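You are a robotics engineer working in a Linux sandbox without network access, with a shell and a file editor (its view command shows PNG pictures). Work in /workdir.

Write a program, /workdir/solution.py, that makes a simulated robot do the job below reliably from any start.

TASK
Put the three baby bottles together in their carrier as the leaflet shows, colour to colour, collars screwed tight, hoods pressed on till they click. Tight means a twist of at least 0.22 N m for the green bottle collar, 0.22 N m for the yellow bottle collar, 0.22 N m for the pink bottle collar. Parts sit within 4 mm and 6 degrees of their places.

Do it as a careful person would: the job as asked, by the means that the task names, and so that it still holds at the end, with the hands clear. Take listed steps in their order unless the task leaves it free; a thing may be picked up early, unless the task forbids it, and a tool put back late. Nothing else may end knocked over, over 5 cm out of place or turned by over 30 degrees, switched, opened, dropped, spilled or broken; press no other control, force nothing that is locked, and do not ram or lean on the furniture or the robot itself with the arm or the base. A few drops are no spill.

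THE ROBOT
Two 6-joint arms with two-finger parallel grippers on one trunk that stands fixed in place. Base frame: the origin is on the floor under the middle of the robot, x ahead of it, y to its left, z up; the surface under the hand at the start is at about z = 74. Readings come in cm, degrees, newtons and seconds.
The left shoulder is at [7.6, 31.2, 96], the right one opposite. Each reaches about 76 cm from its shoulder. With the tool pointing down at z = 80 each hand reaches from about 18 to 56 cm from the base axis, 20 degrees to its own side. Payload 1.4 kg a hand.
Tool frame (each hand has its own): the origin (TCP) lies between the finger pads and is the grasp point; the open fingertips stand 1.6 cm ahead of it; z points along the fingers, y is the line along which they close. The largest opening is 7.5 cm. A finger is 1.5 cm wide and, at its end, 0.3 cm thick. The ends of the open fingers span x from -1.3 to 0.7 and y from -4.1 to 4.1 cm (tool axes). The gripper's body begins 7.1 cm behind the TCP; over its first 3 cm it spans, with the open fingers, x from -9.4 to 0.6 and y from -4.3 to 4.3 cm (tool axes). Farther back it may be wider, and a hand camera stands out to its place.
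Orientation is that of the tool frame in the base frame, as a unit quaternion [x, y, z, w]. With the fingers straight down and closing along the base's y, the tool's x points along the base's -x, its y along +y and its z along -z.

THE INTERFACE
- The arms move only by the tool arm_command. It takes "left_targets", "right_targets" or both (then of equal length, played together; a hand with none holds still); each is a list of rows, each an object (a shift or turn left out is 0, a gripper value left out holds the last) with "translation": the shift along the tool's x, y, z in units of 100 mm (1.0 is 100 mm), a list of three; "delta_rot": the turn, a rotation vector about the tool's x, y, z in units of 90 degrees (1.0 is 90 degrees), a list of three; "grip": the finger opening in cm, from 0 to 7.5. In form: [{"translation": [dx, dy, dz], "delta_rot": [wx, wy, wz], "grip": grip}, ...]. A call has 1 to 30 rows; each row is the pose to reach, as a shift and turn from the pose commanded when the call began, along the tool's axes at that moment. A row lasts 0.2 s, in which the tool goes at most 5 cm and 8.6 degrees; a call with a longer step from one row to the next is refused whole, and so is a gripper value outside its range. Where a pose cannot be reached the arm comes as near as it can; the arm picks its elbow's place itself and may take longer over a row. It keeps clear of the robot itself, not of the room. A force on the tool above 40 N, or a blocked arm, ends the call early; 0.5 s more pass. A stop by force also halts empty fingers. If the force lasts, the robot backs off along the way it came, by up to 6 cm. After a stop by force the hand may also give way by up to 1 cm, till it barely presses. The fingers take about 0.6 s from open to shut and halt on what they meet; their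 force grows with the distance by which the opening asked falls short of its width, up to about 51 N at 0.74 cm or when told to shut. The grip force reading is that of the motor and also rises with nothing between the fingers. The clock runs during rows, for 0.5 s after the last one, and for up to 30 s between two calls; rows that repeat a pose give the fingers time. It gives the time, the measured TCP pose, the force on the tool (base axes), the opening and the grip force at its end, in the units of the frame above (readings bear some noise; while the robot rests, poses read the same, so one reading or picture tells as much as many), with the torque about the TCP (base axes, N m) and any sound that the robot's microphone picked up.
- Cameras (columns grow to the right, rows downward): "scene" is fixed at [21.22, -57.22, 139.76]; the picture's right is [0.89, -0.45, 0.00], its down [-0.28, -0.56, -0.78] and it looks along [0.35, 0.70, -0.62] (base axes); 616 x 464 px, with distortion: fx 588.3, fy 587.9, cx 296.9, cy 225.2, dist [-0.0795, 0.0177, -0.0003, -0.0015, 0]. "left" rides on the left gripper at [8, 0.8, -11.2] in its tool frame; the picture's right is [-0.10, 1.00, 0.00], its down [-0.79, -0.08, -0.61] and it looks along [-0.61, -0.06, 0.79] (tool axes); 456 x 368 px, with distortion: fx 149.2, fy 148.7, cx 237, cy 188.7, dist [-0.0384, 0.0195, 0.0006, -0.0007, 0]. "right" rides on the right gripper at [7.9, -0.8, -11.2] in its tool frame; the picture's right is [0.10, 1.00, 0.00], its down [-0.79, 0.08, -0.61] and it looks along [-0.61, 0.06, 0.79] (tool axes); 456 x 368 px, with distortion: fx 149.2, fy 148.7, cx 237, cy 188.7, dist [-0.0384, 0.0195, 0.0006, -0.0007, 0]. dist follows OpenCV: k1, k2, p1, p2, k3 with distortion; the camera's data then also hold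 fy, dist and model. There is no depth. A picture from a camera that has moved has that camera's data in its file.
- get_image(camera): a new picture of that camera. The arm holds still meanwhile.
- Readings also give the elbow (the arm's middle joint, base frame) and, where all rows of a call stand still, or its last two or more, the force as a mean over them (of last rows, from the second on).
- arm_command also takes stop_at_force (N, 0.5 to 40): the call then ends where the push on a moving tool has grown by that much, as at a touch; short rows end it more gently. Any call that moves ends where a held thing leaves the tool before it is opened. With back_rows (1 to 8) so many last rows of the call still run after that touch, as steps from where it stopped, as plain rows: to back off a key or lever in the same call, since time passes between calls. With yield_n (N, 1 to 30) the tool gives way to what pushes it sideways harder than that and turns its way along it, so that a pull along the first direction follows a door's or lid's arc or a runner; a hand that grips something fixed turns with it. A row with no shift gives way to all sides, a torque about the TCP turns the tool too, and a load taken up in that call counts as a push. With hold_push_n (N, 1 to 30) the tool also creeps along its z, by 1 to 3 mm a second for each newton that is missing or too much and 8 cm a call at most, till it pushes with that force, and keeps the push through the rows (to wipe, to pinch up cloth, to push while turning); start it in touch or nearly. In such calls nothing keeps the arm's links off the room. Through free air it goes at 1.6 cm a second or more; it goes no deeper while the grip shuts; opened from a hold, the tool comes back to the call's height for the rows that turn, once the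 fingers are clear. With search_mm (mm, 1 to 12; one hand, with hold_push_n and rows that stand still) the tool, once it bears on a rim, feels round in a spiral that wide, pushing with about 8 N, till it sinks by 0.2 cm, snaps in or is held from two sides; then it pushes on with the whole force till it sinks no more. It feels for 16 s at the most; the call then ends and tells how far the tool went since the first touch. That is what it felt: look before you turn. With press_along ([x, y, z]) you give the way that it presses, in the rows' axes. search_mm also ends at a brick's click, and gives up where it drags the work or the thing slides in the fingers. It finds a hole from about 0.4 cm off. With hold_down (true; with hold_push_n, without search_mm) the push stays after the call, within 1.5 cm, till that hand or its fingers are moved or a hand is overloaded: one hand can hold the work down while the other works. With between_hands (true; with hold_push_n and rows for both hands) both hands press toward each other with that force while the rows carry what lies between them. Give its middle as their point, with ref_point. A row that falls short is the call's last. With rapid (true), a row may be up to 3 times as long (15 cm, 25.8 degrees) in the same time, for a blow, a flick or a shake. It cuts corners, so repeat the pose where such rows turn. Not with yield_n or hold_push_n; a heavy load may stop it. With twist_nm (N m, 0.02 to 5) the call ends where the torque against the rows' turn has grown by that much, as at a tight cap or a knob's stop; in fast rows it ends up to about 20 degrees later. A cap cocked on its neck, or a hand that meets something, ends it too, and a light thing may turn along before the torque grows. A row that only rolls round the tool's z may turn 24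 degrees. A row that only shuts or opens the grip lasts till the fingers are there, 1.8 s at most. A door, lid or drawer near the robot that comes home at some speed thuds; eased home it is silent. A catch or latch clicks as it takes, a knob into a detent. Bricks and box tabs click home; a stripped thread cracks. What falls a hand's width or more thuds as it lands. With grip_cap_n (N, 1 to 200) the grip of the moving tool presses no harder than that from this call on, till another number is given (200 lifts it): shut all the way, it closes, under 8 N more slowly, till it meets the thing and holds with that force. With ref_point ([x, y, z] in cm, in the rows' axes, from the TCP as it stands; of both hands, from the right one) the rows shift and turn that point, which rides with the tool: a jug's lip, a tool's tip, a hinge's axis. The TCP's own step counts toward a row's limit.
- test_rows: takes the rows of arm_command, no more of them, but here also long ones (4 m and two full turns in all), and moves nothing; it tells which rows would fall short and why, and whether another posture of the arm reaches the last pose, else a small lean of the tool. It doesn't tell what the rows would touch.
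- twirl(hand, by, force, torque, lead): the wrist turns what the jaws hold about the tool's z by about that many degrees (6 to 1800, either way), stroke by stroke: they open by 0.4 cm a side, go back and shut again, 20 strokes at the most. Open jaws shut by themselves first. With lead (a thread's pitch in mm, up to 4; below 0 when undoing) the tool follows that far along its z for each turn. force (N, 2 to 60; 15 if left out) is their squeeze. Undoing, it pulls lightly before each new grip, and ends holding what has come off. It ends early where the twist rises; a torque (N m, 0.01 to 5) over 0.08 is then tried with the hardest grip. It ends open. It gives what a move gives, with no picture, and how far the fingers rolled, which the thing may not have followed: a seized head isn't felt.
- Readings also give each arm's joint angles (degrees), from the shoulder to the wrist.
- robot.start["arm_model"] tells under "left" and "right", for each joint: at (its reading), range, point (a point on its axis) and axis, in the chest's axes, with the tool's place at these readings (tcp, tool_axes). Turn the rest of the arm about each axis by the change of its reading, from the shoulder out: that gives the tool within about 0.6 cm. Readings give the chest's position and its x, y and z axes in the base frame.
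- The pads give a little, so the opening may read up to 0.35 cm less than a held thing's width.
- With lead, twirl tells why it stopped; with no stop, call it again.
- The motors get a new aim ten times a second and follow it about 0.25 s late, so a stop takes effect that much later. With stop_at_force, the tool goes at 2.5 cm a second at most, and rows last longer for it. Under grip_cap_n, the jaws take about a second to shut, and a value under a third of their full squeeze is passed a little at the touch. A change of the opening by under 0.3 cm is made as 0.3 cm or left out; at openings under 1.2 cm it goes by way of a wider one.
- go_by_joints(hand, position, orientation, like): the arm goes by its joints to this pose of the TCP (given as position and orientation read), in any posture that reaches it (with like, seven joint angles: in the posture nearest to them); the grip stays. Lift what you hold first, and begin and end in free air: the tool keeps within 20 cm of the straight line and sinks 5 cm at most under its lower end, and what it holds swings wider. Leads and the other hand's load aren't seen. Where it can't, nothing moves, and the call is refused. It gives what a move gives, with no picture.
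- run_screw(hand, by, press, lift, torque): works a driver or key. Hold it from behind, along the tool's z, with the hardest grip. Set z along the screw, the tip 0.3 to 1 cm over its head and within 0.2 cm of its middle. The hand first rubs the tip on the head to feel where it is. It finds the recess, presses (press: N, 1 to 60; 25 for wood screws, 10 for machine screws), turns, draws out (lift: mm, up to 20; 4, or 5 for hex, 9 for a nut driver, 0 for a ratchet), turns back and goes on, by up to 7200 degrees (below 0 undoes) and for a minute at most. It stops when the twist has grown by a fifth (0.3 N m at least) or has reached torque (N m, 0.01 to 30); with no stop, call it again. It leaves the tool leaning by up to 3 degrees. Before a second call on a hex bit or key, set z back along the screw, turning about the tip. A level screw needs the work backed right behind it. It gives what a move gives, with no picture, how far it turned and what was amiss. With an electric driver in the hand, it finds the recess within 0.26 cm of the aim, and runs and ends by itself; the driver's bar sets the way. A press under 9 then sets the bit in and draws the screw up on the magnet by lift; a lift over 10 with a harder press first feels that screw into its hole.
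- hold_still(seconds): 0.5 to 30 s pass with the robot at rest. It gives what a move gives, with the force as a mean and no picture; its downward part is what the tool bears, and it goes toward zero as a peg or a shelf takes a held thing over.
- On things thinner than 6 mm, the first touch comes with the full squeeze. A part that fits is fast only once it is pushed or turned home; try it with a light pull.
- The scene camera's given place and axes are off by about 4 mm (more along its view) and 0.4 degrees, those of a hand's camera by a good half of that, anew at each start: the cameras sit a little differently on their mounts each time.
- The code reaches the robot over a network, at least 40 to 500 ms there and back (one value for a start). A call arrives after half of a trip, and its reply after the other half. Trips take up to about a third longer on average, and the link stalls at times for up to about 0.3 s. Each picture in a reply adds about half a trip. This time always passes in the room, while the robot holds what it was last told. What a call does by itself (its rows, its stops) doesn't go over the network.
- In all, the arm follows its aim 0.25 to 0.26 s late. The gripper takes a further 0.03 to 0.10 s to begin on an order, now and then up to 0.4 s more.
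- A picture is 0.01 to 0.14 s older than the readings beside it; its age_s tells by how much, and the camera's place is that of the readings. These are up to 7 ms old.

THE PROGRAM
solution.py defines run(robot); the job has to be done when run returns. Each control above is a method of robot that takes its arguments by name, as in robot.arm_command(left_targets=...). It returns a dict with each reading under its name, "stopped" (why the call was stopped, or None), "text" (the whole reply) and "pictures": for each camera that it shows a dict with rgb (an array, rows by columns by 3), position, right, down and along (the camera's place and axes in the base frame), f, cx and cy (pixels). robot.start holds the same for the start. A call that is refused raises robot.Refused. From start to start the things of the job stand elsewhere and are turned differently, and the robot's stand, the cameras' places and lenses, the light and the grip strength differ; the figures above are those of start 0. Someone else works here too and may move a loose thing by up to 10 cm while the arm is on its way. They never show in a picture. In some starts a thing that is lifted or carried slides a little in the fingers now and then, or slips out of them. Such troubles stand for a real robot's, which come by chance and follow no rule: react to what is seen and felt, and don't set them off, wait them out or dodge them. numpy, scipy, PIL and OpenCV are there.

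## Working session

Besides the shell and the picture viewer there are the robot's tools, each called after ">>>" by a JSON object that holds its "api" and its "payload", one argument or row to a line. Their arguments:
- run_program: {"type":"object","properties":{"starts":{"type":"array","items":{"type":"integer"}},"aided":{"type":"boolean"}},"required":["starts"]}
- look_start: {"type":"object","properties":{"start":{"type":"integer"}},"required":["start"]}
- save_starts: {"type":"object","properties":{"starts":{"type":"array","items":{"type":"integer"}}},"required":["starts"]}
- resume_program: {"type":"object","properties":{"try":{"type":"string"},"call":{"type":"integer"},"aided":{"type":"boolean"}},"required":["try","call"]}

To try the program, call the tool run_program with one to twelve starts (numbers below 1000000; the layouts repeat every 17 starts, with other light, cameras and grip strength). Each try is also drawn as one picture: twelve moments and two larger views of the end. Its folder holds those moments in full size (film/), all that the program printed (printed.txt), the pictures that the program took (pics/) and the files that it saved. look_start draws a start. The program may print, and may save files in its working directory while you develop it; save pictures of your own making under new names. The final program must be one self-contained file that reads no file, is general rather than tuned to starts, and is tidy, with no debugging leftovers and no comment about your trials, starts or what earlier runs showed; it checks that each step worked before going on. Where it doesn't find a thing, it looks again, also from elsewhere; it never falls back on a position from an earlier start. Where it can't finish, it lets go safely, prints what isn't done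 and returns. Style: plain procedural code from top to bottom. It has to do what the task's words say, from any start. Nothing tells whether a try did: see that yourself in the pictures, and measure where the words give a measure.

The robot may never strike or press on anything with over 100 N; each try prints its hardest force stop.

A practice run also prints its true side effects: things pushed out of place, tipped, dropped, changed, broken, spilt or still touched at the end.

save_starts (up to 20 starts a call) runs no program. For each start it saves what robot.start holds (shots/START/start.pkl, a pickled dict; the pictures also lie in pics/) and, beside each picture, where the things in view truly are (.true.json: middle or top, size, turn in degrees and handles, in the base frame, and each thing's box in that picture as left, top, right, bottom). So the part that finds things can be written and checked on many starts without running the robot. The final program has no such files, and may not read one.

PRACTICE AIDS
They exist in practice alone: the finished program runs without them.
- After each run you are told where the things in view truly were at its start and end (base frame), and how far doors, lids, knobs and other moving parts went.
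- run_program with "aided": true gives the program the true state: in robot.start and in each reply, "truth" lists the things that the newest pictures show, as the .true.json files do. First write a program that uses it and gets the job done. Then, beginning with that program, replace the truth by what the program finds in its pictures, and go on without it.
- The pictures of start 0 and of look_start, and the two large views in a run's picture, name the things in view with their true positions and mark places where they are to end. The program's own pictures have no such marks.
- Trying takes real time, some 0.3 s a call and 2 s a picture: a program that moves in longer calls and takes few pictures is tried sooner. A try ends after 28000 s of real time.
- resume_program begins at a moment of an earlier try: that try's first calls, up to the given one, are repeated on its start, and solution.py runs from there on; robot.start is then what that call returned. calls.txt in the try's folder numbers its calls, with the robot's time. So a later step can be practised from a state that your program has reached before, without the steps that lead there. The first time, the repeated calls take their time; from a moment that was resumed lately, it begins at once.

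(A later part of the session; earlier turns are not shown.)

```bash
cd /workdir && ls && wc -l src/*.py && cat src/f_look.py
```

```text
dev
mk.sh
old
pics
runs
shots
solution.py
src
start0
trace.txt
view
  170 src/a_head.py
  175 src/b_est.py
  388 src/c_vis.py
   94 src/d_room.py
  190 src/e_move.py
  136 src/f_look.py
  219 src/g_plan.py
  449 src/h_task.py
 1821 total
# ---------------------------------------------------------------- keeping watch

# Two rounds of poses, given as PARKED is, from which a hand's camera overlooks the table.
ROUNDS = ([PARKED, (36, 34, 100, 5, 22), (41, 10, 100, -15, 20), (29, 12, 100, -25, 0)],
          [(28, 32, 99, -10, 0), (42, 24, 99, -10, 30), (40, 2, 99, -35, 25), (27, 2, 99, -40, 5)])
DRIFT = np.array([.01, .01, 0, 0, 0])


def fits(part, bar):
    """Whether enough of a part's outline was to be seen in the last picture, and this share of it matched."""
    return part.shown >= 10 and part.fit >= bar


def misfits(part, bar):
    return part.shown >= 10 and part.fit < bar


def doubt(job, part):
    """Note that a part has to be sought; whatever is in the carrier goes with it."""
    part.doubted = True
    if part in job.targets.values():
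        for other in job.parts:
            other.doubted |= other.over is not None or other in job.targets.values()


def swing(job, part, angle):
    """Turn a held part in the fingers, about the line along which they close."""
    pivot, rotation = part.origin + part.grip.height * part.frame[:, 2], turn([0, angle, 0])
    part.origin, part.frame = pivot + rotation @ (part.origin - pivot), rotation @ part.frame


def follow(job, part, picture, before):
    """Seek a part that is not where it was expected, first close by and then farther off.
    `before` is the estimate without this picture; it is returned with what was changed in it."""
    kept, fields, fit = (job.mean, job.cov), [dict(vars(other)) for other in job.parts], part.fit
    in_carrier, place = part in job.targets.values(), part_pose(job, part)[0]
    if in_carrier and any(fits(target, .6) for target in job.targets.values()):
        return before
    for guess in (0, 30, -30, 60, -60) if part.hand and part.kind != 'teat' else (0, 'afar')[:1 + (not part.hand)]:
        if guess == 'afar':
            pose = find(job, [part], [picture], .62, place).get(part)
            if pose and in_carrier and np.linalg.norm(pose[0] - place) > 1.5:
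                doubt(job, part)
            if not pose or in_carrier:
                break
        job.mean, job.cov = before[0].copy(), before[1].copy()
        if guess == 'afar':
            put_at(job, part, *pose, .2)
        elif in_carrier:
            shake_carrier(job, .7)
        else:
            if guess:
                swing(job, part, guess)
            shake(job, part, part.play)
        widened = job.mean.copy(), job.cov.copy()
        track(job, picture)
        if fits(part, max(.7 if guess else .5, fit + .25)):
            return widened
        job.mean, job.cov = kept
        for other, values in zip(job.parts, fields):
            vars(other).update(values)
    return before


def lock_on(job, picture):
    """Track a picture. While it is unsure where the camera points, several guesses at that are tried;
    if none makes most outlines match, the picture is passed over."""
    mean, cov, rows = job.mean, job.cov, np.degrees(camera_pose(job, picture)[2][3:])
    variances, ways = np.linalg.eigh(rows @ cov @ rows.T)
    if variances.max() < 1:
        track(job, picture)
        return
    steps = 1.5 * (np.argwhere(np.ones((5, 5, 5))) - 2)
    for step in sorted(steps, key=np.linalg.norm)[:57]:
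        track(job, picture, guess=cov @ rows.T @ ways @ (step / np.sqrt(variances)))
        if sum(part.shown * (part.fit - .6) for part in job.parts) >= 0:
            return
        job.mean, job.cov = mean, cov
    for part in job.parts:
        part.shown = 0


def look(job, camera):
    """Take a picture and correct the estimate by it."""
    picture = take_picture(job, camera)
    for part in job.parts:
        shake(job, part, part.play / 18 if part.hand else DRIFT)
    before = job.mean.copy(), job.cov.copy()
    lock_on(job, picture)
    for part in job.parts:
        bar = .7 if part.hand and part.kind == 'vent' else .42
        if misfits(part, bar) and not part.doubted and part.hand in (None, camera):
            before = follow(job, part, picture, before)
    for part in job.parts:
        part.seen |= fits(part, .3)
    picture.eye, picture.axes, _ = camera_pose(job, picture)
    return picture


def review(job, pictures):
    """Go through earlier pictures again, each with its readings, and with what is known by now."""
    for reply, picture in pictures:
        read(job, reply)
        track(job, picture)


def survey(job):
    """Look the table over with all cameras, and find afresh what is in doubt and all that might be
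    taken for it. Returns the pictures."""
    colours = {part.colour for part in job.parts if part.doubted} & set(COLOURS)
    wanted = [part for part in job.parts if part.doubted or not part.known
              or part.colour in colours and not (part.hand or part.over or part in job.targets.values())]
    views, pictures = ROUNDS[job.surveys % 2], []
    job.surveys += 1
    for hand in SIDE:
        park(job, hand)
    for camera, view in [('scene', None)] + [(hand, view) for hand in SIDE for view in views]:
        if view:
            travel(job, camera, *view_pose(camera, *view))
        picture = look(job, camera)
        pictures.append((job.reply, picture))
        plain = find(job, [part for part in wanted if not part.known and not part.doubted], [picture], .75)
        for part, pose in plain.items():
            put_at(job, part, *pose)
        if plain:
            track(job, picture, 4)
    review(job, pictures)
    found = find(job, wanted, [picture for _, picture in pictures], .35)
    for part in wanted:
        part.doubted = part not in found
        if part in found:
            put_at(job, part, *found[part], .2)
    review(job, pictures)
    return [picture for _, picture in pictures]
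```

```bash
cd /workdir && cat src/h_task.py
```

```text
# ---------------------------------------------------------------- what handling does to the estimate

def take_hold(job, part, hand):
    """Take in that the fingers have shut on a part and centred it between them."""
    height = part.grip.height
    hand_over(job, part, hand)
    shake(job, part, [.04, .3, .04, 2, 1])
    job.mean[part.slots[5]] = part.grip.squash
    loosen(job, part.slots[5:], [.45 * part.grip.squash])
    foot, axes = own_pose(job, part)
    rows = np.zeros((2, len(job.mean)))
    rows[0, part.slots[[1, 3]]], rows[1, part.slots[3]] = (1, -np.radians(height)), -1
    pin(job, rows, [-(foot + height * axes[:, 2])[1], -np.degrees(axes[1, 2])], [.03, .7])
    part.over, part.play = None, SLIDING * [1, 1, 1, 1, 2.5 if part.kind == 'vent' else 1]


def leave_on_seat(job, part):
    """Take in that a part has been let go over its seat."""
    foot, axes = seat_pose(job, part.kind, part.target)
    restate(job, part, None, foot, axes[:, 2], part_twists(job, part.target))
    shake(job, part, SEATED / 2)
    part.over, part.play, part.seen, part.doubted = part.target, SEATED, False, False
    part.seatings += 1


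def merge(job, part):
    """From now on a seated part counts as one with its bottle; the bottle stands level in its ring."""
    target = part.target
    if part.kind == 'bottle':
        part.rest, part.play, part.over = TABLE + POCKET_FLOOR, STANDING, None
        (foot, axes), twists = part_pose(job, part), part_twists(job, part)
        rows = np.vstack([twists[2] + np.cross(twists[3:].T, foot)[:, 2], np.degrees(twists[3:5])])
        pin(job, rows, np.r_[part.rest - foot[2], np.degrees(np.cross(axes[:, 2], UP)[:2])], UNEVEN[2:5])
        part.pieces['ring'] = part.colour, -POCKET_FLOOR
        job.targets[part.colour] = part
    else:
        target.pieces[part.kind] = part.colour, SEAT[part.kind].height
    job.parts.remove(target if part.kind == 'bottle' else part)


def sits_right(job, part):
    """Whether a part has been seen on its seat, straight and all the way down."""
    if not part.over or not part.seen or part.doubted:
        return False
    (foot, axes), (own_foot, own_axes) = seat_pose(job, part.kind, part.over), part_pose(job, part)
    miss, tilt = own_foot - foot, angle_between(own_axes[:, 2], axes[:, 2])
    if part.kind == 'vent':  # only its top shows, and once that is down the neck centres it
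        miss += GRIP['vent'].height * (own_axes[:, 2] - axes[:, 2])
        return np.hypot(*miss[:2]) < .9 and miss[2] < .7
    return np.hypot(*miss[:2]) < .4 and miss[2] < .5 and tilt < SEAT[part.kind].tilt * (.5 + .5 * part.seatings)


# ---------------------------------------------------------------- handling parts

# Shifts (along the hand and across it) that are tried in turn when a part catches on its way in.
FEELS = [(0, 0), (.2, 0), (-.2, 0), (0, .2), (0, -.2), (.35, 0), (-.35, 0)]
COLLAR_TRAVEL, COLLAR_TURN = .5, 600        # how far a collar sinks, and about how far it turns
SCREW_PUSH, TIGHT_TWIST = 16, .3


def confirm(job, hand, part, place):
    """Look, and make sure that the part is still about at this place."""
    look(job, hand)
    if misfits(part, .22):
        doubt(job, part)
    if part.doubted:
        raise RuntimeError(f'{name(part)} is not to be seen where it was')
    if np.linalg.norm(part_pose(job, part)[0] - place) > 1.5:
        raise RuntimeError(f'{name(part)} has moved')


def confirm_held(job, part):
    if job.arms[part.hand].opening < .5:
        raise RuntimeError(f'{name(part)} is not in the fingers')


def pick(job, part, plan):
    """Take a part and lift it out, unless it turns out to sit right already."""
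    stance, grip, place = plan.stance, part.grip, part_pose(job, part)[0]
    hand = stance.hand

    def pose(height):
        position, frame = pose_for(stance.hold, *part_pose(job, part), stance.yaw)
        return position + height * stance.way, frame

    travel(job, hand, *pose(grip.lift), opening=grip.width + ROOM_TO_TAKE)
    confirm(job, hand, part, place)
    if sits_right(job, part):
        return
    if not fits(part, 0):
        doubt(job, part)
        raise RuntimeError(f'{name(part)} does not show')
    settle(job, hand, *pose(grip.lift), .6)
    for height in (.6 * grip.lift, .5):
        nudge(job, hand, *pose(height), stop_at_force=20)
    for height in (0, .15, .3):
        confirm(job, hand, part, place)
        settle(job, hand, *pose(height), .13)
        set_fingers(job, hand, 0, grip.force)
        if -grip.give < job.arms[hand].opening - grip.width < .38:
            break
        set_fingers(job, hand, grip.width + ROOM_TO_TAKE)
        shake(job, part, part.play / 3)
    else:
        doubt(job, part)
        raise RuntimeError(f'the fingers missed {name(part)}')
    foot, axes = part_pose(job, part)
    if part.kind == 'vent' and is_upright(axes) and not part.over:
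        job.sockets[part] = foot
    take_hold(job, part, hand)
    part.detour, job.snapped = plan.detour, False
    withdraw(job, hand, (grip.lift - 1) * stance.way)
    shake(job, part, part.play / 5)
    look(job, hand)
    look(job, 'scene')
    confirm_held(job, part)


def let_go(job, hand, part):
    """Open the fingers, rise clear and look at how the part has come to rest."""
    set_fingers(job, hand, part.grip.width + ROOM_TO_LEAVE)
    withdraw(job, hand, max(3.5, SOLID[part.kind][-1, 1] - part.grip.height + 1) * UP)
    look(job, hand)


def set_down(job, part):
    """Put the held part down at the first of its resting poses that the hand can get to."""
    hand, grip = part.hand, part.grip
    lying = abs(actual_hold(job, part)[1][2]) < .65

    def hold():
        return standing_hold(part.kind, actual_hold(job, part)) if is_upright(axes) else actual_hold(job, part)

    poses, stance = part.detour + resting_poses(job, part, lying), None
    while poses and not stance:
        foot, axes = poses.pop(0)
        stance = cheapest(stances(job, hand, hold(), foot, axes, grip.width + ROOM_TO_LEAVE, obstacles(job), 3).values())
    if not stance:
        raise RuntimeError(f'there is no room to put {name(part)} down')
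    clear = 5.2 if part.kind == 'vent' and is_upright(axes) else 1
    travel(job, hand, *pose_for(hold(), foot + (clear + 2) * UP, axes, stance.yaw))
    look(job, hand)
    confirm_held(job, part)
    settle(job, hand, *pose_for(hold(), foot + (clear + .5) * UP, axes, stance.yaw), .2, hold()[0])
    if lower(job, hand, *pose_for(hold(), foot, axes, stance.yaw), np.arange(clear, -.3, -.6)) > 1:
        part.detour = poses
        raise RuntimeError(f'{name(part)} meets something on the way down')
    relax(job, hand)
    put_at(job, part, foot, axes, .5)
    part.relays, part.detour, part.styles_tried = part.relays + 1, [], []
    let_go(job, hand, part)


def insert(job, part):
    """Line the held part up over its seat by sight, lower it, feeling about if it catches, and let it go."""
    hand, target, seat, width = part.hand, part.target, SEAT[part.kind], part.grip.width
    place = part_pose(job, target)[0]
    stance = cheapest(stances(job, hand, actual_hold(job, part), *seat_pose(job, part.kind, target),
                              width + ROOM_TO_LEAVE, obstacles(job, [target]), seat.hover).values())
    if not stance:
        part.detour = resting_poses(job, part, False)
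        raise RuntimeError(f'{name(part)} can not be seated as it is held')

    def pose(above, shift=(0, 0)):
        position, frame = pose_for(actual_hold(job, part), *seat_pose(job, part.kind, target, above), stance.yaw)
        return position + np.cross(frame[:, 1], UP) * shift[0] + frame[:, 1] * shift[1], frame

    travel(job, hand, *pose(seat.hover))
    look(job, 'scene')
    confirm(job, hand, target, place)
    confirm_held(job, part)
    settle(job, hand, *pose(seat.hover), .35, actual_hold(job, part)[0])
    nudge(job, hand, *pose(seat.last + .3), stop_at_force=20)
    for shift in FEELS:
        confirm(job, hand, target, place)
        confirm_held(job, part)
        settle(job, hand, *pose(seat.last, shift), seat.tolerance, actual_hold(job, part)[0])
        reached = lower(job, hand, *pose(0, shift), seat.steps)
        shake_carrier(job, .06)
        if reached < seat.home:
            break
        shake(job, part, part.play / 3)
        nudge(job, hand, *pose(seat.last))
    else:
        part.detour = resting_poses(job, part, False)
        raise RuntimeError(f'{name(part)} catches on the way in')
    if part.kind == 'collar':
        press(job, hand, [tool_pose(job, hand)], 12)
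    relax(job, hand)
    leave_on_seat(job, part)
    let_go(job, hand, part)
    look(job, 'scene')
    if not sits_right(job, part):
        raise RuntimeError(f'{name(part)} does not sit right')


def screw(job, bottle):
    """Turn a collar in strokes till it is tight, pressing so that the bottle can't spin."""
    stroke, place = plan_stroke(job, bottle), part_pose(job, bottle)[0]
    hand, arm, width = stroke.hand, job.arms[stroke.hand], GRIP['collar'].width

    def pose(angle, above=0):
        foot, axes = part_pose(job, bottle)
        return pose_for(stroke.hold, foot + (bottle.pieces['collar'][1] + above) * axes[:, 2], axes, stroke.yaw - angle)

    def sweep(start, end):
        return [pose(angle) for angle in np.linspace(start, end, 2 + int(abs(end - start) / 7.6))[1:]]

    travel(job, hand, *pose(0, 4), opening=width + ROOM_TO_LEAVE)
    confirm(job, hand, bottle, place)
    settle(job, hand, *pose(0, 4), .4)
    for above in (2, .3):
        nudge(job, hand, *pose(0, above), stop_at_force=20)
    while not bottle.tight:
        if bottle.turned > 3 * COLLAR_TURN:
            raise RuntimeError(f'the {bottle.colour} collar does not get tight')
        confirm(job, hand, bottle, place)
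        settle(job, hand, *pose(0), .12)
        set_fingers(job, hand, 0, 40)
        if abs(arm.opening - width) > .5:
            raise RuntimeError(f'the fingers missed the {bottle.colour} collar')
        angle, lead, push = 0, arm.lead, SCREW_PUSH + 6 * ramp(bottle.turned, 700, 900)
        press(job, hand, [pose(0)], push)
        while angle < stroke.span and not bottle.tight:
            step = min(stroke.span - angle, 30 if bottle.turned < .9 * COLLAR_TURN else 15)
            press(job, hand, sweep(angle, angle + step), push, stride=4)
            angle, bottle.turned = angle + step, bottle.turned + step
            bottle.twists.append(arm.torque[2])
            bottle.tight = bottle.turned > .75 * COLLAR_TURN and arm.torque[2] - np.median(bottle.twists[:12]) > TIGHT_TWIST
        bottle.pieces['collar'] = bottle.colour, SEAT['collar'].height - COLLAR_TRAVEL * min(1, bottle.turned / COLLAR_TURN)
        shake_carrier(job, .06)
        relax(job, hand)
        set_fingers(job, hand, width + ROOM_TO_LEAVE)
        if not bottle.tight:
            command(job, hand, [joints_for(job, hand, *back) + lead for back in sweep(angle, 0)], stride=4)
    withdraw(job, hand, 3 * UP)
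    return True


def press_hood(job, bottle):
    """Press on the top of a hood with the shut fingers till it clicks."""
    if job.snapped:
        return True
    stance, place = plan_press(job, bottle), part_pose(job, bottle)[0]
    hand = stance.hand

    def pose(above):
        return pose_for(stance.hold, *seat_pose(job, 'hood', bottle, above), stance.yaw)

    travel(job, hand, *pose(3))
    confirm(job, hand, bottle, place)
    set_fingers(job, hand, 0, 20)
    settle(job, hand, *pose(1), .15)
    lower(job, hand, *pose(0), (.3, -.2, -.7, -1.2))
    for force in range(12, 40, 5):
        if not job.snapped:
            press(job, hand, [pose(0)], force, rest=2)
    shake_carrier(job, .06)
    relax(job, hand)
    withdraw(job, hand, 2 * UP)
    if not job.snapped:
        raise RuntimeError(f'the {bottle.colour} hood did not click')
    return True


# ---------------------------------------------------------------- after trouble

def note_slip(job, part):
    """Take in that a part has left the fingers: it has fallen on its seat or has to be sought."""
    foot = part_pose(job, part)[0]
    if np.hypot(*(foot - part_pose(job, part.target)[0])[:2]) < 1.5:
        leave_on_seat(job, part)
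    else:
        put_at(job, part, np.r_[foot[:2], part.rest], EYE)
        doubt(job, part)
    part.detour = []


def back_out(job, hand):
    """Let go of what is not being carried, and rise straight up till the hand and its load are clear."""
    arm, load = job.arms[hand], held_by(job, hand)
    if load:
        set_fingers(job, hand, 0, load.grip.force)
        shake(job, load, load.play / 2)
        if arm.opening < .5:
            note_slip(job, load)
    else:
        set_fingers(job, hand, arm.asked or arm.opening + ROOM_TO_LEAVE)
    position, frame = tool_pose(job, hand)
    points, cylinders = hand_points(job, arm.opening, held_by(job, hand)), obstacles(job)
    for rise in range(13):
        q = joints_for(job, hand, position + rise * UP, frame)
        if joint_slack(q) < .1 or clearance(job, arm_points(job, hand, q, points), cylinders) > 1.2:
            break
    if rise:
        withdraw(job, hand, (rise - 1) * UP)


def recover(job):
    """Get the hand clear, seek what is in doubt and put down what is not to be carried on."""
    if job.upset and job.working:
        back_out(job, job.working)
    job.upset = None
    if any(part.doubted for part in job.parts):
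        survey(job)
    for part in job.parts:
        if part.doubted and part.over:  # it is nowhere on the table, so it may be on its seat still
            leave_on_seat(job, part)
        if part.hand and part.detour:
            set_down(job, part)


def attempt(job, action, *arguments):
    """Try an action once. Returns whether it has done what it is for."""
    try:
        recover(job)
        return action(job, *arguments)
    except RuntimeError as trouble:
        print('Trouble:', trouble)
        job.upset = trouble
        return False


def insist(job, action, *arguments):
    """Try an action till it works; after some tries the last trouble is raised."""
    if not any(attempt(job, action, *arguments) for _ in range(5)):
        raise job.upset


# ---------------------------------------------------------------- the job

MOST_TRIES = 12


def new_job(robot):
    job = Record(robot=robot, reply=robot.start, mean=np.zeros(0), cov=np.zeros((0, 0)), arms={}, cameras={},
                 parts=[], targets={}, sockets={}, room=np.full(ROOM_SIZE, 99.), spread=None,
                 surveys=0, working=None, snapped=False, upset=None)
    job.cameras['scene'] = add_unknowns(job, SCENE_CAMERA_SPREAD)
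    for hand in SIDE:
        job.cameras[hand] = add_unknowns(job, HAND_CAMERA_SPREAD)
        job.arms[hand] = Record(slots=add_unknowns(job, ARM_SPREAD), q=np.zeros(6), asked=OPEN)
    for kind in ('ring',) + STEPS:
        for colour in {'vent': ['blue'] * 3, 'teat': ['white'] * 3}.get(kind, COLOURS):
            job.parts.append(Record(kind=kind, colour=colour, pieces={kind: (colour, 0)}, slots=add_unknowns(job, UNEVEN),
                                    rest=TABLE + STAND_FLOOR * (kind == 'vent'), known=False, doubted=False, seen=False,
                                    grip=GRIP.get(kind), shown=0, fit=0, hand=None, over=None, target=None, detour=[], relays=0, seatings=0, tries=0, styles_tried=[],
                                    turned=0, twists=[], tight=False))
    read(job, robot.start)
    for arm in job.arms.values():
        aim_afresh(arm)
    return job


def find_everything(job):
    """Survey the table, and note what else stands on it."""
    pictures = survey(job)
    for part in job.parts:
        if part.doubted:
            raise RuntimeError(f'{name(part)} is not to be found')
    map_room(job, pictures)
    feet = {part: part_pose(job, part)[0] for part in job.parts}
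    job.spread = ConvexHull([foot[:2] for foot in feet.values()]).equations
    job.sockets = {part: foot for part, foot in feet.items() if part.kind == 'vent'}
    job.targets = {ring.colour: ring for ring in sorted(feet, key=lambda part: -feet[part][0]) if ring.kind == 'ring'}
    return True


def plan_and_pick(job, part, aside=False):
    for needed in (part, part.target):
        if needed.doubted:
            raise RuntimeError(f'{name(needed)} is not to be found')
    plan = plan_grip(job, part, aside)
    part.styles_tried.append(plan.style)
    pick(job, part, plan)


def move_aside(job, part):
    plan_and_pick(job, part, aside=True)
    set_down(job, part)


def bring_on(job, part):
    """Bring a part one leg nearer to its seat. Returns whether it sits there."""
    if not part.hand and not sits_right(job, part):
        plan_and_pick(job, part)
    if part.hand:
        (set_down if part.detour else insert)(job, part)
    return sits_right(job, part)


def clear_the_way(job):
    """Move the parts aside that the bottles in the carrier would shield."""
    for part in job.parts:
        if part.kind in STEPS[2:] and not part.relays and will_be_blocked(job, part):
            part.target = job.targets.get(part.colour, next(iter(job.targets.values())))
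            attempt(job, move_aside, part)


def next_part(job, kind):
    """The part of this kind to go on with, given its target; None once all are seated.
    The far bottle is served first, and a part that keeps failing waits for the others."""
    open_targets = [target for target in job.targets.values() if kind not in target.pieces]
    parts = [part for part in job.parts if part.kind == kind and part not in job.targets.values()]
    for part in parts:
        taken = [other.over for other in parts if other is not part]
        part.target = part.over or next(target for target in open_targets if target not in taken
                                        and (target.colour == part.colour or part.colour not in COLOURS))
    return min(parts, default=None, key=lambda part: (
        not part.hand, not part.over, part.tries // 3, open_targets.index(part.target), part_pose(job, part)[0][0]))


def carry_out(job, kind):
    """Do one step of the leaflet on all three bottles."""
    finish = {'collar': screw, 'hood': press_hood}.get(kind)
    while part := next_part(job, kind):
        if kind == 'bottle' and not part.tries:
            clear_the_way(job)
        part.tries += 1
        if part.tries > MOST_TRIES:
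            raise RuntimeError(f'{name(part)} does not get onto its seat')
        if attempt(job, bring_on, part):
            merge(job, part)
            if finish:
                insist(job, finish, part.target)


def stand_back(job):
    """Put down whatever is held, and take the hands away."""
    for part in job.parts:
        if part.hand:
            set_down(job, part)
    for hand in SIDE:
        park(job, hand)
    return True


def run(robot):
    job, left = new_job(robot), list(STEPS)
    try:
        insist(job, find_everything)
        for kind in STEPS:
            carry_out(job, kind)
            left.remove(kind)
        print('All three bottles are put together.')
    except RuntimeError as trouble:
        print(f'Not done: the {"s, ".join(left)}s ({trouble}).')
    if not any(attempt(job, stand_back) for _ in range(3)):
        print('The hands could not be taken away.')
```

```bash
cd /workdir && cat src/a_head.py src/b_est.py
```

```text
"""Put three baby bottles together in their carrier.

Every picture corrects one joint estimate of the parts' poses and of the arms' and cameras'
errors. Each part is then fetched, lined up over its seat by sight, set down and checked.
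Lengths are in cm, forces in N, torques in N m and angles in degrees.
"""
from collections import namedtuple

import cv2
import numpy as np
from scipy import ndimage
from scipy.optimize import linear_sum_assignment
from scipy.spatial import ConvexHull
from scipy.spatial.transform import Rotation


class Record:
    """A plain bundle of named values."""

    def __init__(self, **fields):
        vars(self).update(fields)


# ---------------------------------------------------------------- the parts

TABLE = 74.0
COLOURS = ('green', 'yellow', 'pink')
STEPS = ('bottle', 'vent', 'teat', 'collar', 'hood')

# The coloured body of each part as (radius, height) corners, from foot to top.
PROFILE = {kind: np.array(corners, float) for kind, corners in {
    'ring': [(0, 2.8), (3.22, 2.8), (3.26, 3.8), (0, 3.8)],
    'bottle': [(0, 0), (2.31, 0), (2.67, .65), (2.7, 7.9), (0, 7.9)],
    'vent': [(0, 0), (.4, 0), (.5, 5.4), (1.21, 6.55), (1.3, 7.75), (1.71, 8.6), (1.74, 9), (0, 9)],
    'teat': [(0, 0), (1.06, 0), (1.07, .4), (1.73, .44), (1.74, .7), (1.22, .72), (1.21, 1.6), (.64, 2.73),
             (.56, 3.9), (.38, 4.2), (0, 4.2)],
    'collar': [(0, 0), (2.34, 0), (2.33, 1.88), (2.08, 1.95), (2.05, 2.38), (1.8, 2.64), (0, 2.64)],
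    'hood': [(0, 0), (2.25, 0), (2.24, 1.9), (2.08, 3.35), (1.72, 3.95), (0, 3.95)],
}.items()}
# The whole body, where it is more than the coloured one.
SOLID = {**PROFILE, 'ring': np.array([(0, 0), (3.26, 0), (3.26, 3.8), (0, 3.8)]),
         'bottle': np.array([(0, 0), (2.7, 0), (2.7, 8), (1.8, 9.5), (1.8, 11.2), (0, 11.2)])}
BORE = {'ring': 2.85, 'bottle': 2.5, 'collar': 1.2}
# The height of its foot and the slope of its axis when a part lies on its side.
LYING = {'bottle': (2.7, 0), 'vent': (.4, 9), 'teat': (1.87, -20), 'collar': (2.34, 0), 'hood': (2.25, 0)}
POCKET_FLOOR, STAND_FLOOR = 0.7, 0.8

# ---------------------------------------------------------------- the robot

SIDE = {'left': 1.0, 'right': -1.0}
JOINT_RANGE = np.array([(-148, 173), (-88, 118), (28, 175), (-88, 88), (2, 178), (-118, 118)], float)
UPPER_ARM, FOREARM, ELBOW_BEND, WRIST_LINK = 26.4, 25.222, 13.76, 7.4
WRIST_TO_TCP = np.array([4.4, 0, 16.63])
COMPLIANCE = np.array([.14, .24, .14, 3, 3, 5.2])       # degrees per N m
PAD = np.array([-.2, 0, .8])                            # where the pads take hold, in the tool frame
OPEN = 7.5
UP, EYE = np.array([0, 0, 1.]), np.eye(3)


# ---------------------------------------------------------------- geometry

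def unit(v):
    return v / np.maximum(np.linalg.norm(v, axis=-1, keepdims=True), 1e-9)


def ramp(x, low, high):
    return np.clip((x - low) / (high - low), 0, 1)


def angle_between(a, b):
    return np.degrees(np.arccos(np.clip(a @ b, -1, 1)))


def turn(vector):
    """The rotation about a vector whose length is the angle."""
    return cv2.Rodrigues(np.radians(np.asarray(vector, float)))[0]


def frame_about(axis, across=EYE[1]):
    """Axes with z along `axis` and y as near to `across` as can be."""
    y = unit(across - (across @ axis) * axis + 1e-6 * np.roll(across, 1))
    return np.column_stack([np.cross(y, axis), y, axis])


def lying_axes(kind, yaw):
    """The axes of a part that lies with its top toward `yaw`; y is level."""
    return turn([0, 0, yaw]) @ turn([0, 90 - LYING[kind][1], 0])


def is_upright(axes):
    return axes[2, 2] > .7


def turns(points, axes):
    """Twists (columns, about the origin) of one degree about each axis through its point."""
    return np.radians(np.vstack([np.cross(points, axes).T, np.transpose(axes)]))


def motions(point, frame):
    """Twists of the shifts along a frame's axes and of the turns about them."""
    return np.hstack([np.vstack([frame, 0 * frame]), turns(point, frame.T)])


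def displaced(point, frame, twist):
    return point + twist[:3] + np.cross(twist[3:], point), turn(np.degrees(twist[3:])) @ frame


def forward(hand, q):
    """The tool's position and axes at joint angles q, and each joint's place and axis."""
    side = SIDE[hand]
    swing = turn([0, 0, -side * q[0]])
    hinge = swing[:, 1]
    pitch = np.radians([q[1], q[1] + q[2] - ELBOW_BEND, q[1] + q[2] + q[3]])
    links = np.outer(np.sin(pitch), swing[:, 0]) + np.outer(np.cos(pitch), UP)
    root = np.array([6, 30 * side, 96.])
    shoulder = root + 2 * swing[:, 0]
    elbow, knuckle, wrist = shoulder + np.cumsum(links * [[UPPER_ARM], [FOREARM], [WRIST_LINK]], 0)
    pitched = swing @ turn([0, q[1] + q[2] + q[3], 0])
    frame = pitched @ turn([side * (90 - q[4]), 0, 0]) @ turn([0, 0, -side * q[5]])
    places = np.array([root, shoulder, elbow, knuckle, wrist, wrist])
    axes = np.array([-side * UP, hinge, hinge, hinge, -side * pitched[:, 0], -side * frame[:, 2]])
    return wrist + frame @ WRIST_TO_TCP, frame, places, axes


def inverse(hand, position, frame):
    """Joint angles for a tool pose; where that is too far, the elbow comes out at its limit."""
    side = SIDE[hand]
    wrist = position - frame @ WRIST_TO_TCP - [6, 30 * side, 96]
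    swing = np.degrees(np.arctan2(wrist[1], wrist[0]))
    rest = turn([0, 0, -swing]) @ frame
    pitch = np.arctan2(rest[0, 2], rest[2, 2]) % (2 * np.pi)
    bank = np.degrees(np.arcsin(np.clip(-rest[1, 2], -1, 1)))
    rest = turn([-bank, 0, 0]) @ turn([0, -np.degrees(pitch), 0]) @ rest
    roll = np.degrees(np.arctan2(rest[1, 0], rest[0, 0]))
    out = np.hypot(wrist[0], wrist[1]) - 2 - WRIST_LINK * np.sin(pitch)
    up = wrist[2] - WRIST_LINK * np.cos(pitch)
    bend = np.arccos(np.clip((out ** 2 + up ** 2 - UPPER_ARM ** 2 - FOREARM ** 2) / (2 * UPPER_ARM * FOREARM), -1, 1))
    bend = max(bend, np.radians(JOINT_RANGE[2, 0] - ELBOW_BEND))
    lift = np.degrees(np.arctan2(out, up) - np.arctan2(FOREARM * np.sin(bend), UPPER_ARM + FOREARM * np.cos(bend)))
    elbow = np.degrees(bend) + ELBOW_BEND
    return np.array([-side * swing, lift, elbow, np.degrees(pitch) - lift - elbow, 90 - side * bank, -side * roll])


def tool_frame(yaw, lean):
    """The tool pointing down, its fingertips leaning by `lean` toward the direction `yaw`."""
    return turn([0, 0, yaw]) @ turn([0, 180 - lean, 0])


def hand_blocks(opening):
    """The hand as blocks between two rectangles (x0, x1, y0, y1, z) in the tool frame."""
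    blocks = []
    for side in (-1, 1):
        cuts = [(back, .5, side * opening / 2, side * (opening / 2 + thick), z)
                for back, thick, z in ((-.8, .3, 1.6), (-3.5, 1.3, -2), (-9.5, 2.4, -5.5), (-9.5, 2.4, -7))]
        blocks += zip(cuts, cuts[1:])
    for box, low, high in (((-9.5, .6, -4.3, 4.3), -7, -12), ((-11.9, -1.7, -3.5, 3.5), -12, -25),
                           ((6.6, 10.4, -2.6, 2.6), -9.6, -13.4)):
        blocks.append(((*box, low), (*box, high)))
    return np.array(blocks, float)


def block_points(block, spacing):
    """Points over the surface of a block."""
    sizes = abs(block[:, 1] - block[:, 0]).max(), abs(block[:, 3] - block[:, 2]).max(), np.ptp(block, axis=0).max()
    grid = np.stack(np.meshgrid(*[np.linspace(0, 1, 2 + int(size / spacing)) for size in sizes]), -1).reshape(-1, 3)
    u, v, t = grid[(grid % 1 == 0).any(1)].T
    x0, x1, y0, y1, z = (block[0] + np.outer(t, block[1] - block[0])).T
    return np.column_stack([x0 + u * (x1 - x0), y0 + v * (y1 - y0), z])


# ---------------------------------------------------------------- the estimate

# Spreads of an arm's errors: joint offsets, sag, tool offset, root offset and a wandering rest.
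WANDER = np.array([.15, .15, .15, .35, .35, .35])
ARM_SPREAD = np.r_[.4, 1.2, 1.2, 1.5, 1.2, 1.5, .7, 1.2, .5, 2, [.25] * 3, .6, .6, 1.9, [.2] * 3, [.2] * 3, WANDER]
# Spreads of a camera's place, its axes and the shift of edges in its pictures (pixels).
HAND_CAMERA_SPREAD = np.r_[.15, .15, .3, [.25] * 3, .25]
SCENE_CAMERA_SPREAD = np.r_[.4, .4, .7, [.4] * 3, .25]
# A part's unknowns are its shift (3), its tilt (2) and how far the fingers flatten it.
# These are the ways, and the spreads, by which they may change.
STANDING = np.array([.7, .7, 0, 0, 0])
ON_ITS_SIDE = np.array([0, .7, .7, 8, 0])
SEATED = np.array([.4, .4, .6, 12, 12])
SLIDING = np.array([.2, .06, .7, 1.2, 8])
UNEVEN = np.array([.03, .03, .03, .1, .1, 0])


def add_unknowns(job, spread):
    """Extend the estimate; returns the indices of the new unknowns."""
    first = len(job.mean)
    job.mean = np.r_[job.mean, np.zeros(len(spread))]
    job.cov = np.pad(job.cov, (0, len(spread)))
    slots = np.arange(first, len(job.mean))
    loosen(job, slots, spread)
    return slots


def loosen(job, slots, spread):
    job.cov[slots, slots] += np.square(spread)


def reset(job, slots, spread):
    job.mean[slots] = job.cov[slots] = job.cov[:, slots] = 0
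    loosen(job, slots, spread)


def pin(job, rows, misses, spread):
    """Take in that rows @ (a change of the estimate) should come to `misses`."""
    gain = job.cov @ rows.T @ np.linalg.inv(rows @ job.cov @ rows.T + np.diag(np.square(spread)))
    job.mean += gain @ misses
    job.cov -= gain @ rows @ job.cov


def read(job, reply):
    """Take in the readings; the wandering part of an arm's error fades as the arm moves."""
    for hand, arm in job.arms.items():
        q = inverse(hand, np.array(reply[hand + '_position']), Rotation.from_quat(reply[hand + '_orientation']).as_matrix())
        moved, arm.q = q - arm.q, q
        arm.opening = reply[hand + '_opening']
        arm.force, arm.torque = np.array(reply[hand + '_wrist_force']), np.array(reply[hand + '_torque'])
        keep, slots = np.exp(-np.abs(moved).max() / 40), arm.slots[-6:]
        job.mean[slots] *= keep
        job.cov[slots] *= keep
        job.cov[:, slots] *= keep
        loosen(job, slots, WANDER * np.sqrt(1 - keep ** 2))


def arm_errors(hand, q):
    """The tool's pose as read at q, and the twist that each of the arm's errors adds."""
    position, frame, places, axes = forward(hand, q)
    joints = turns(places, axes)
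    weight = np.cross(position - frame @ [3.5, 0, 11] - places, -UP)
    weight[1:3] += 1.2 * np.cross(places[3] - places[1:3], -UP)
    weight[1] += 1.2 * np.cross(places[2] - places[1], -UP)
    sag = joints[:, 1:5] * (weight * axes).sum(1)[1:5] / [50, 50, 5, 5]
    return position, frame, np.hstack([joints, sag, motions(position, frame), motions(places[0], EYE), motions(position, EYE)])


def tool_pose(job, hand, q=None):
    """Where the tool truly is at joint readings q (the present ones if left out)."""
    arm = job.arms[hand]
    position, frame, errors = arm_errors(hand, arm.q if q is None else q)
    return displaced(position, frame, errors @ job.mean[arm.slots])


def tool_twists(job, hand):
    """How the tool moves with each unknown; nothing moves for no hand."""
    twists = np.zeros((6, len(job.mean)))
    if hand:
        twists[:, job.arms[hand].slots] = arm_errors(hand, job.arms[hand].q)[2]
    return twists


def joints_for(job, hand, position, frame):
    """The joint readings at which the tool truly has this pose."""
    q = inverse(hand, position, frame)
    for _ in range(2):
        read_position, read_frame, errors = arm_errors(hand, q)
        true_position, true_frame = displaced(read_position, read_frame, errors @ job.mean[job.arms[hand].slots])
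        q = inverse(hand, position - true_position + read_position, read_frame @ true_frame.T @ frame)
    return q


def carrier_pose(job, hand):
    """The frame that a part's pose is kept in: the tool's if a hand holds it, else the base's."""
    return tool_pose(job, hand) if hand else (np.zeros(3), EYE)


def own_pose(job, part):
    """A part's foot and axes in the frame that it is kept in."""
    change = job.mean[part.slots]
    return part.origin + part.frame @ change[:3], turn(part.frame[:, :2] @ change[3:5]) @ part.frame


def part_pose(job, part):
    """A part's foot and axes in the base frame."""
    position, frame = carrier_pose(job, part.hand)
    foot, axes = own_pose(job, part)
    return position + frame @ foot, frame @ axes


def part_twists(job, part):
    twists = tool_twists(job, part.hand)
    twists[:, part.slots[:5]] = motions(*part_pose(job, part))[:, :5]
    return twists


def restate(job, part, hand, foot, axis, twists):
    """Give a part this pose, which moves with the unknowns by these twists. From now on it is
    kept in this hand's frame, or with no hand in the base frame."""
    position, frame = carrier_pose(job, hand)
    axes = frame_about(axis, frame[:, 1])
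    change = np.eye(len(job.mean))
    change[part.slots[:5]] = np.linalg.solve(motions(foot, axes), twists - tool_twists(job, hand))[:5]
    change[part.slots[5]] = 0
    job.cov = change @ job.cov @ change.T
    job.mean[part.slots] = 0
    part.hand, part.origin, part.frame = hand, frame.T @ (foot - position), frame.T @ axes


def hand_over(job, part, hand):
    foot, axes = part_pose(job, part)
    restate(job, part, hand, foot, axes[:, 2], part_twists(job, part))


def shake(job, part, spread):
    """Allow for the part having shifted, and tilted about the place where it is gripped."""
    effect = np.eye(5)
    if part.hand:
        effect[0, 4], effect[1, 3] = np.radians(part.grip.height) * np.array([-1, 1])
    job.cov[np.ix_(part.slots[:5], part.slots[:5])] += effect @ np.diag(np.square(spread)) @ effect.T


def shake_carrier(job, spread):
    """Allow for the carrier having shifted and turned with all that is in it."""
    targets = [target for target in job.targets.values() if target.known]
    feet, effect = np.array([part_pose(job, target)[0] for target in targets]), np.zeros((len(job.mean), 3))
    for target, foot in zip(targets, feet):
        moves = np.column_stack([EYE[0], EYE[1], np.cross(UP, foot - feet.mean(0)) / 10])
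        effect[target.slots[:3]] = target.frame.T @ moves * spread
        shake(job, target, STANDING * min(spread, .1))
    job.cov += effect @ effect.T


def put_at(job, part, foot, axes, doubt=1):
    """Start the estimate of a part that rests on the table afresh."""
    part.hand, part.over, part.origin, part.frame, part.known = None, None, foot, axes, True
    part.play = STANDING if is_upright(axes) else ON_ITS_SIDE
    reset(job, part.slots, UNEVEN)
    shake(job, part, doubt * part.play)


def camera_pose(job, picture):
    """Where the camera of a picture just taken truly is, and how it moves with each unknown."""
    eye, axes = picture.given
    twists = tool_twists(job, picture.hand)
    if picture.hand:
        read_position, read_frame = forward(picture.hand, job.arms[picture.hand].q)[:2]
        position, frame = tool_pose(job, picture.hand)
        eye, axes = position + frame @ read_frame.T @ (eye - read_position), frame @ read_frame.T @ axes
    mount = motions(eye, axes)
    twists[:, picture.slots[:6]] = mount
    return (*displaced(eye, axes, mount @ job.mean[picture.slots[:6]]), twists)
```

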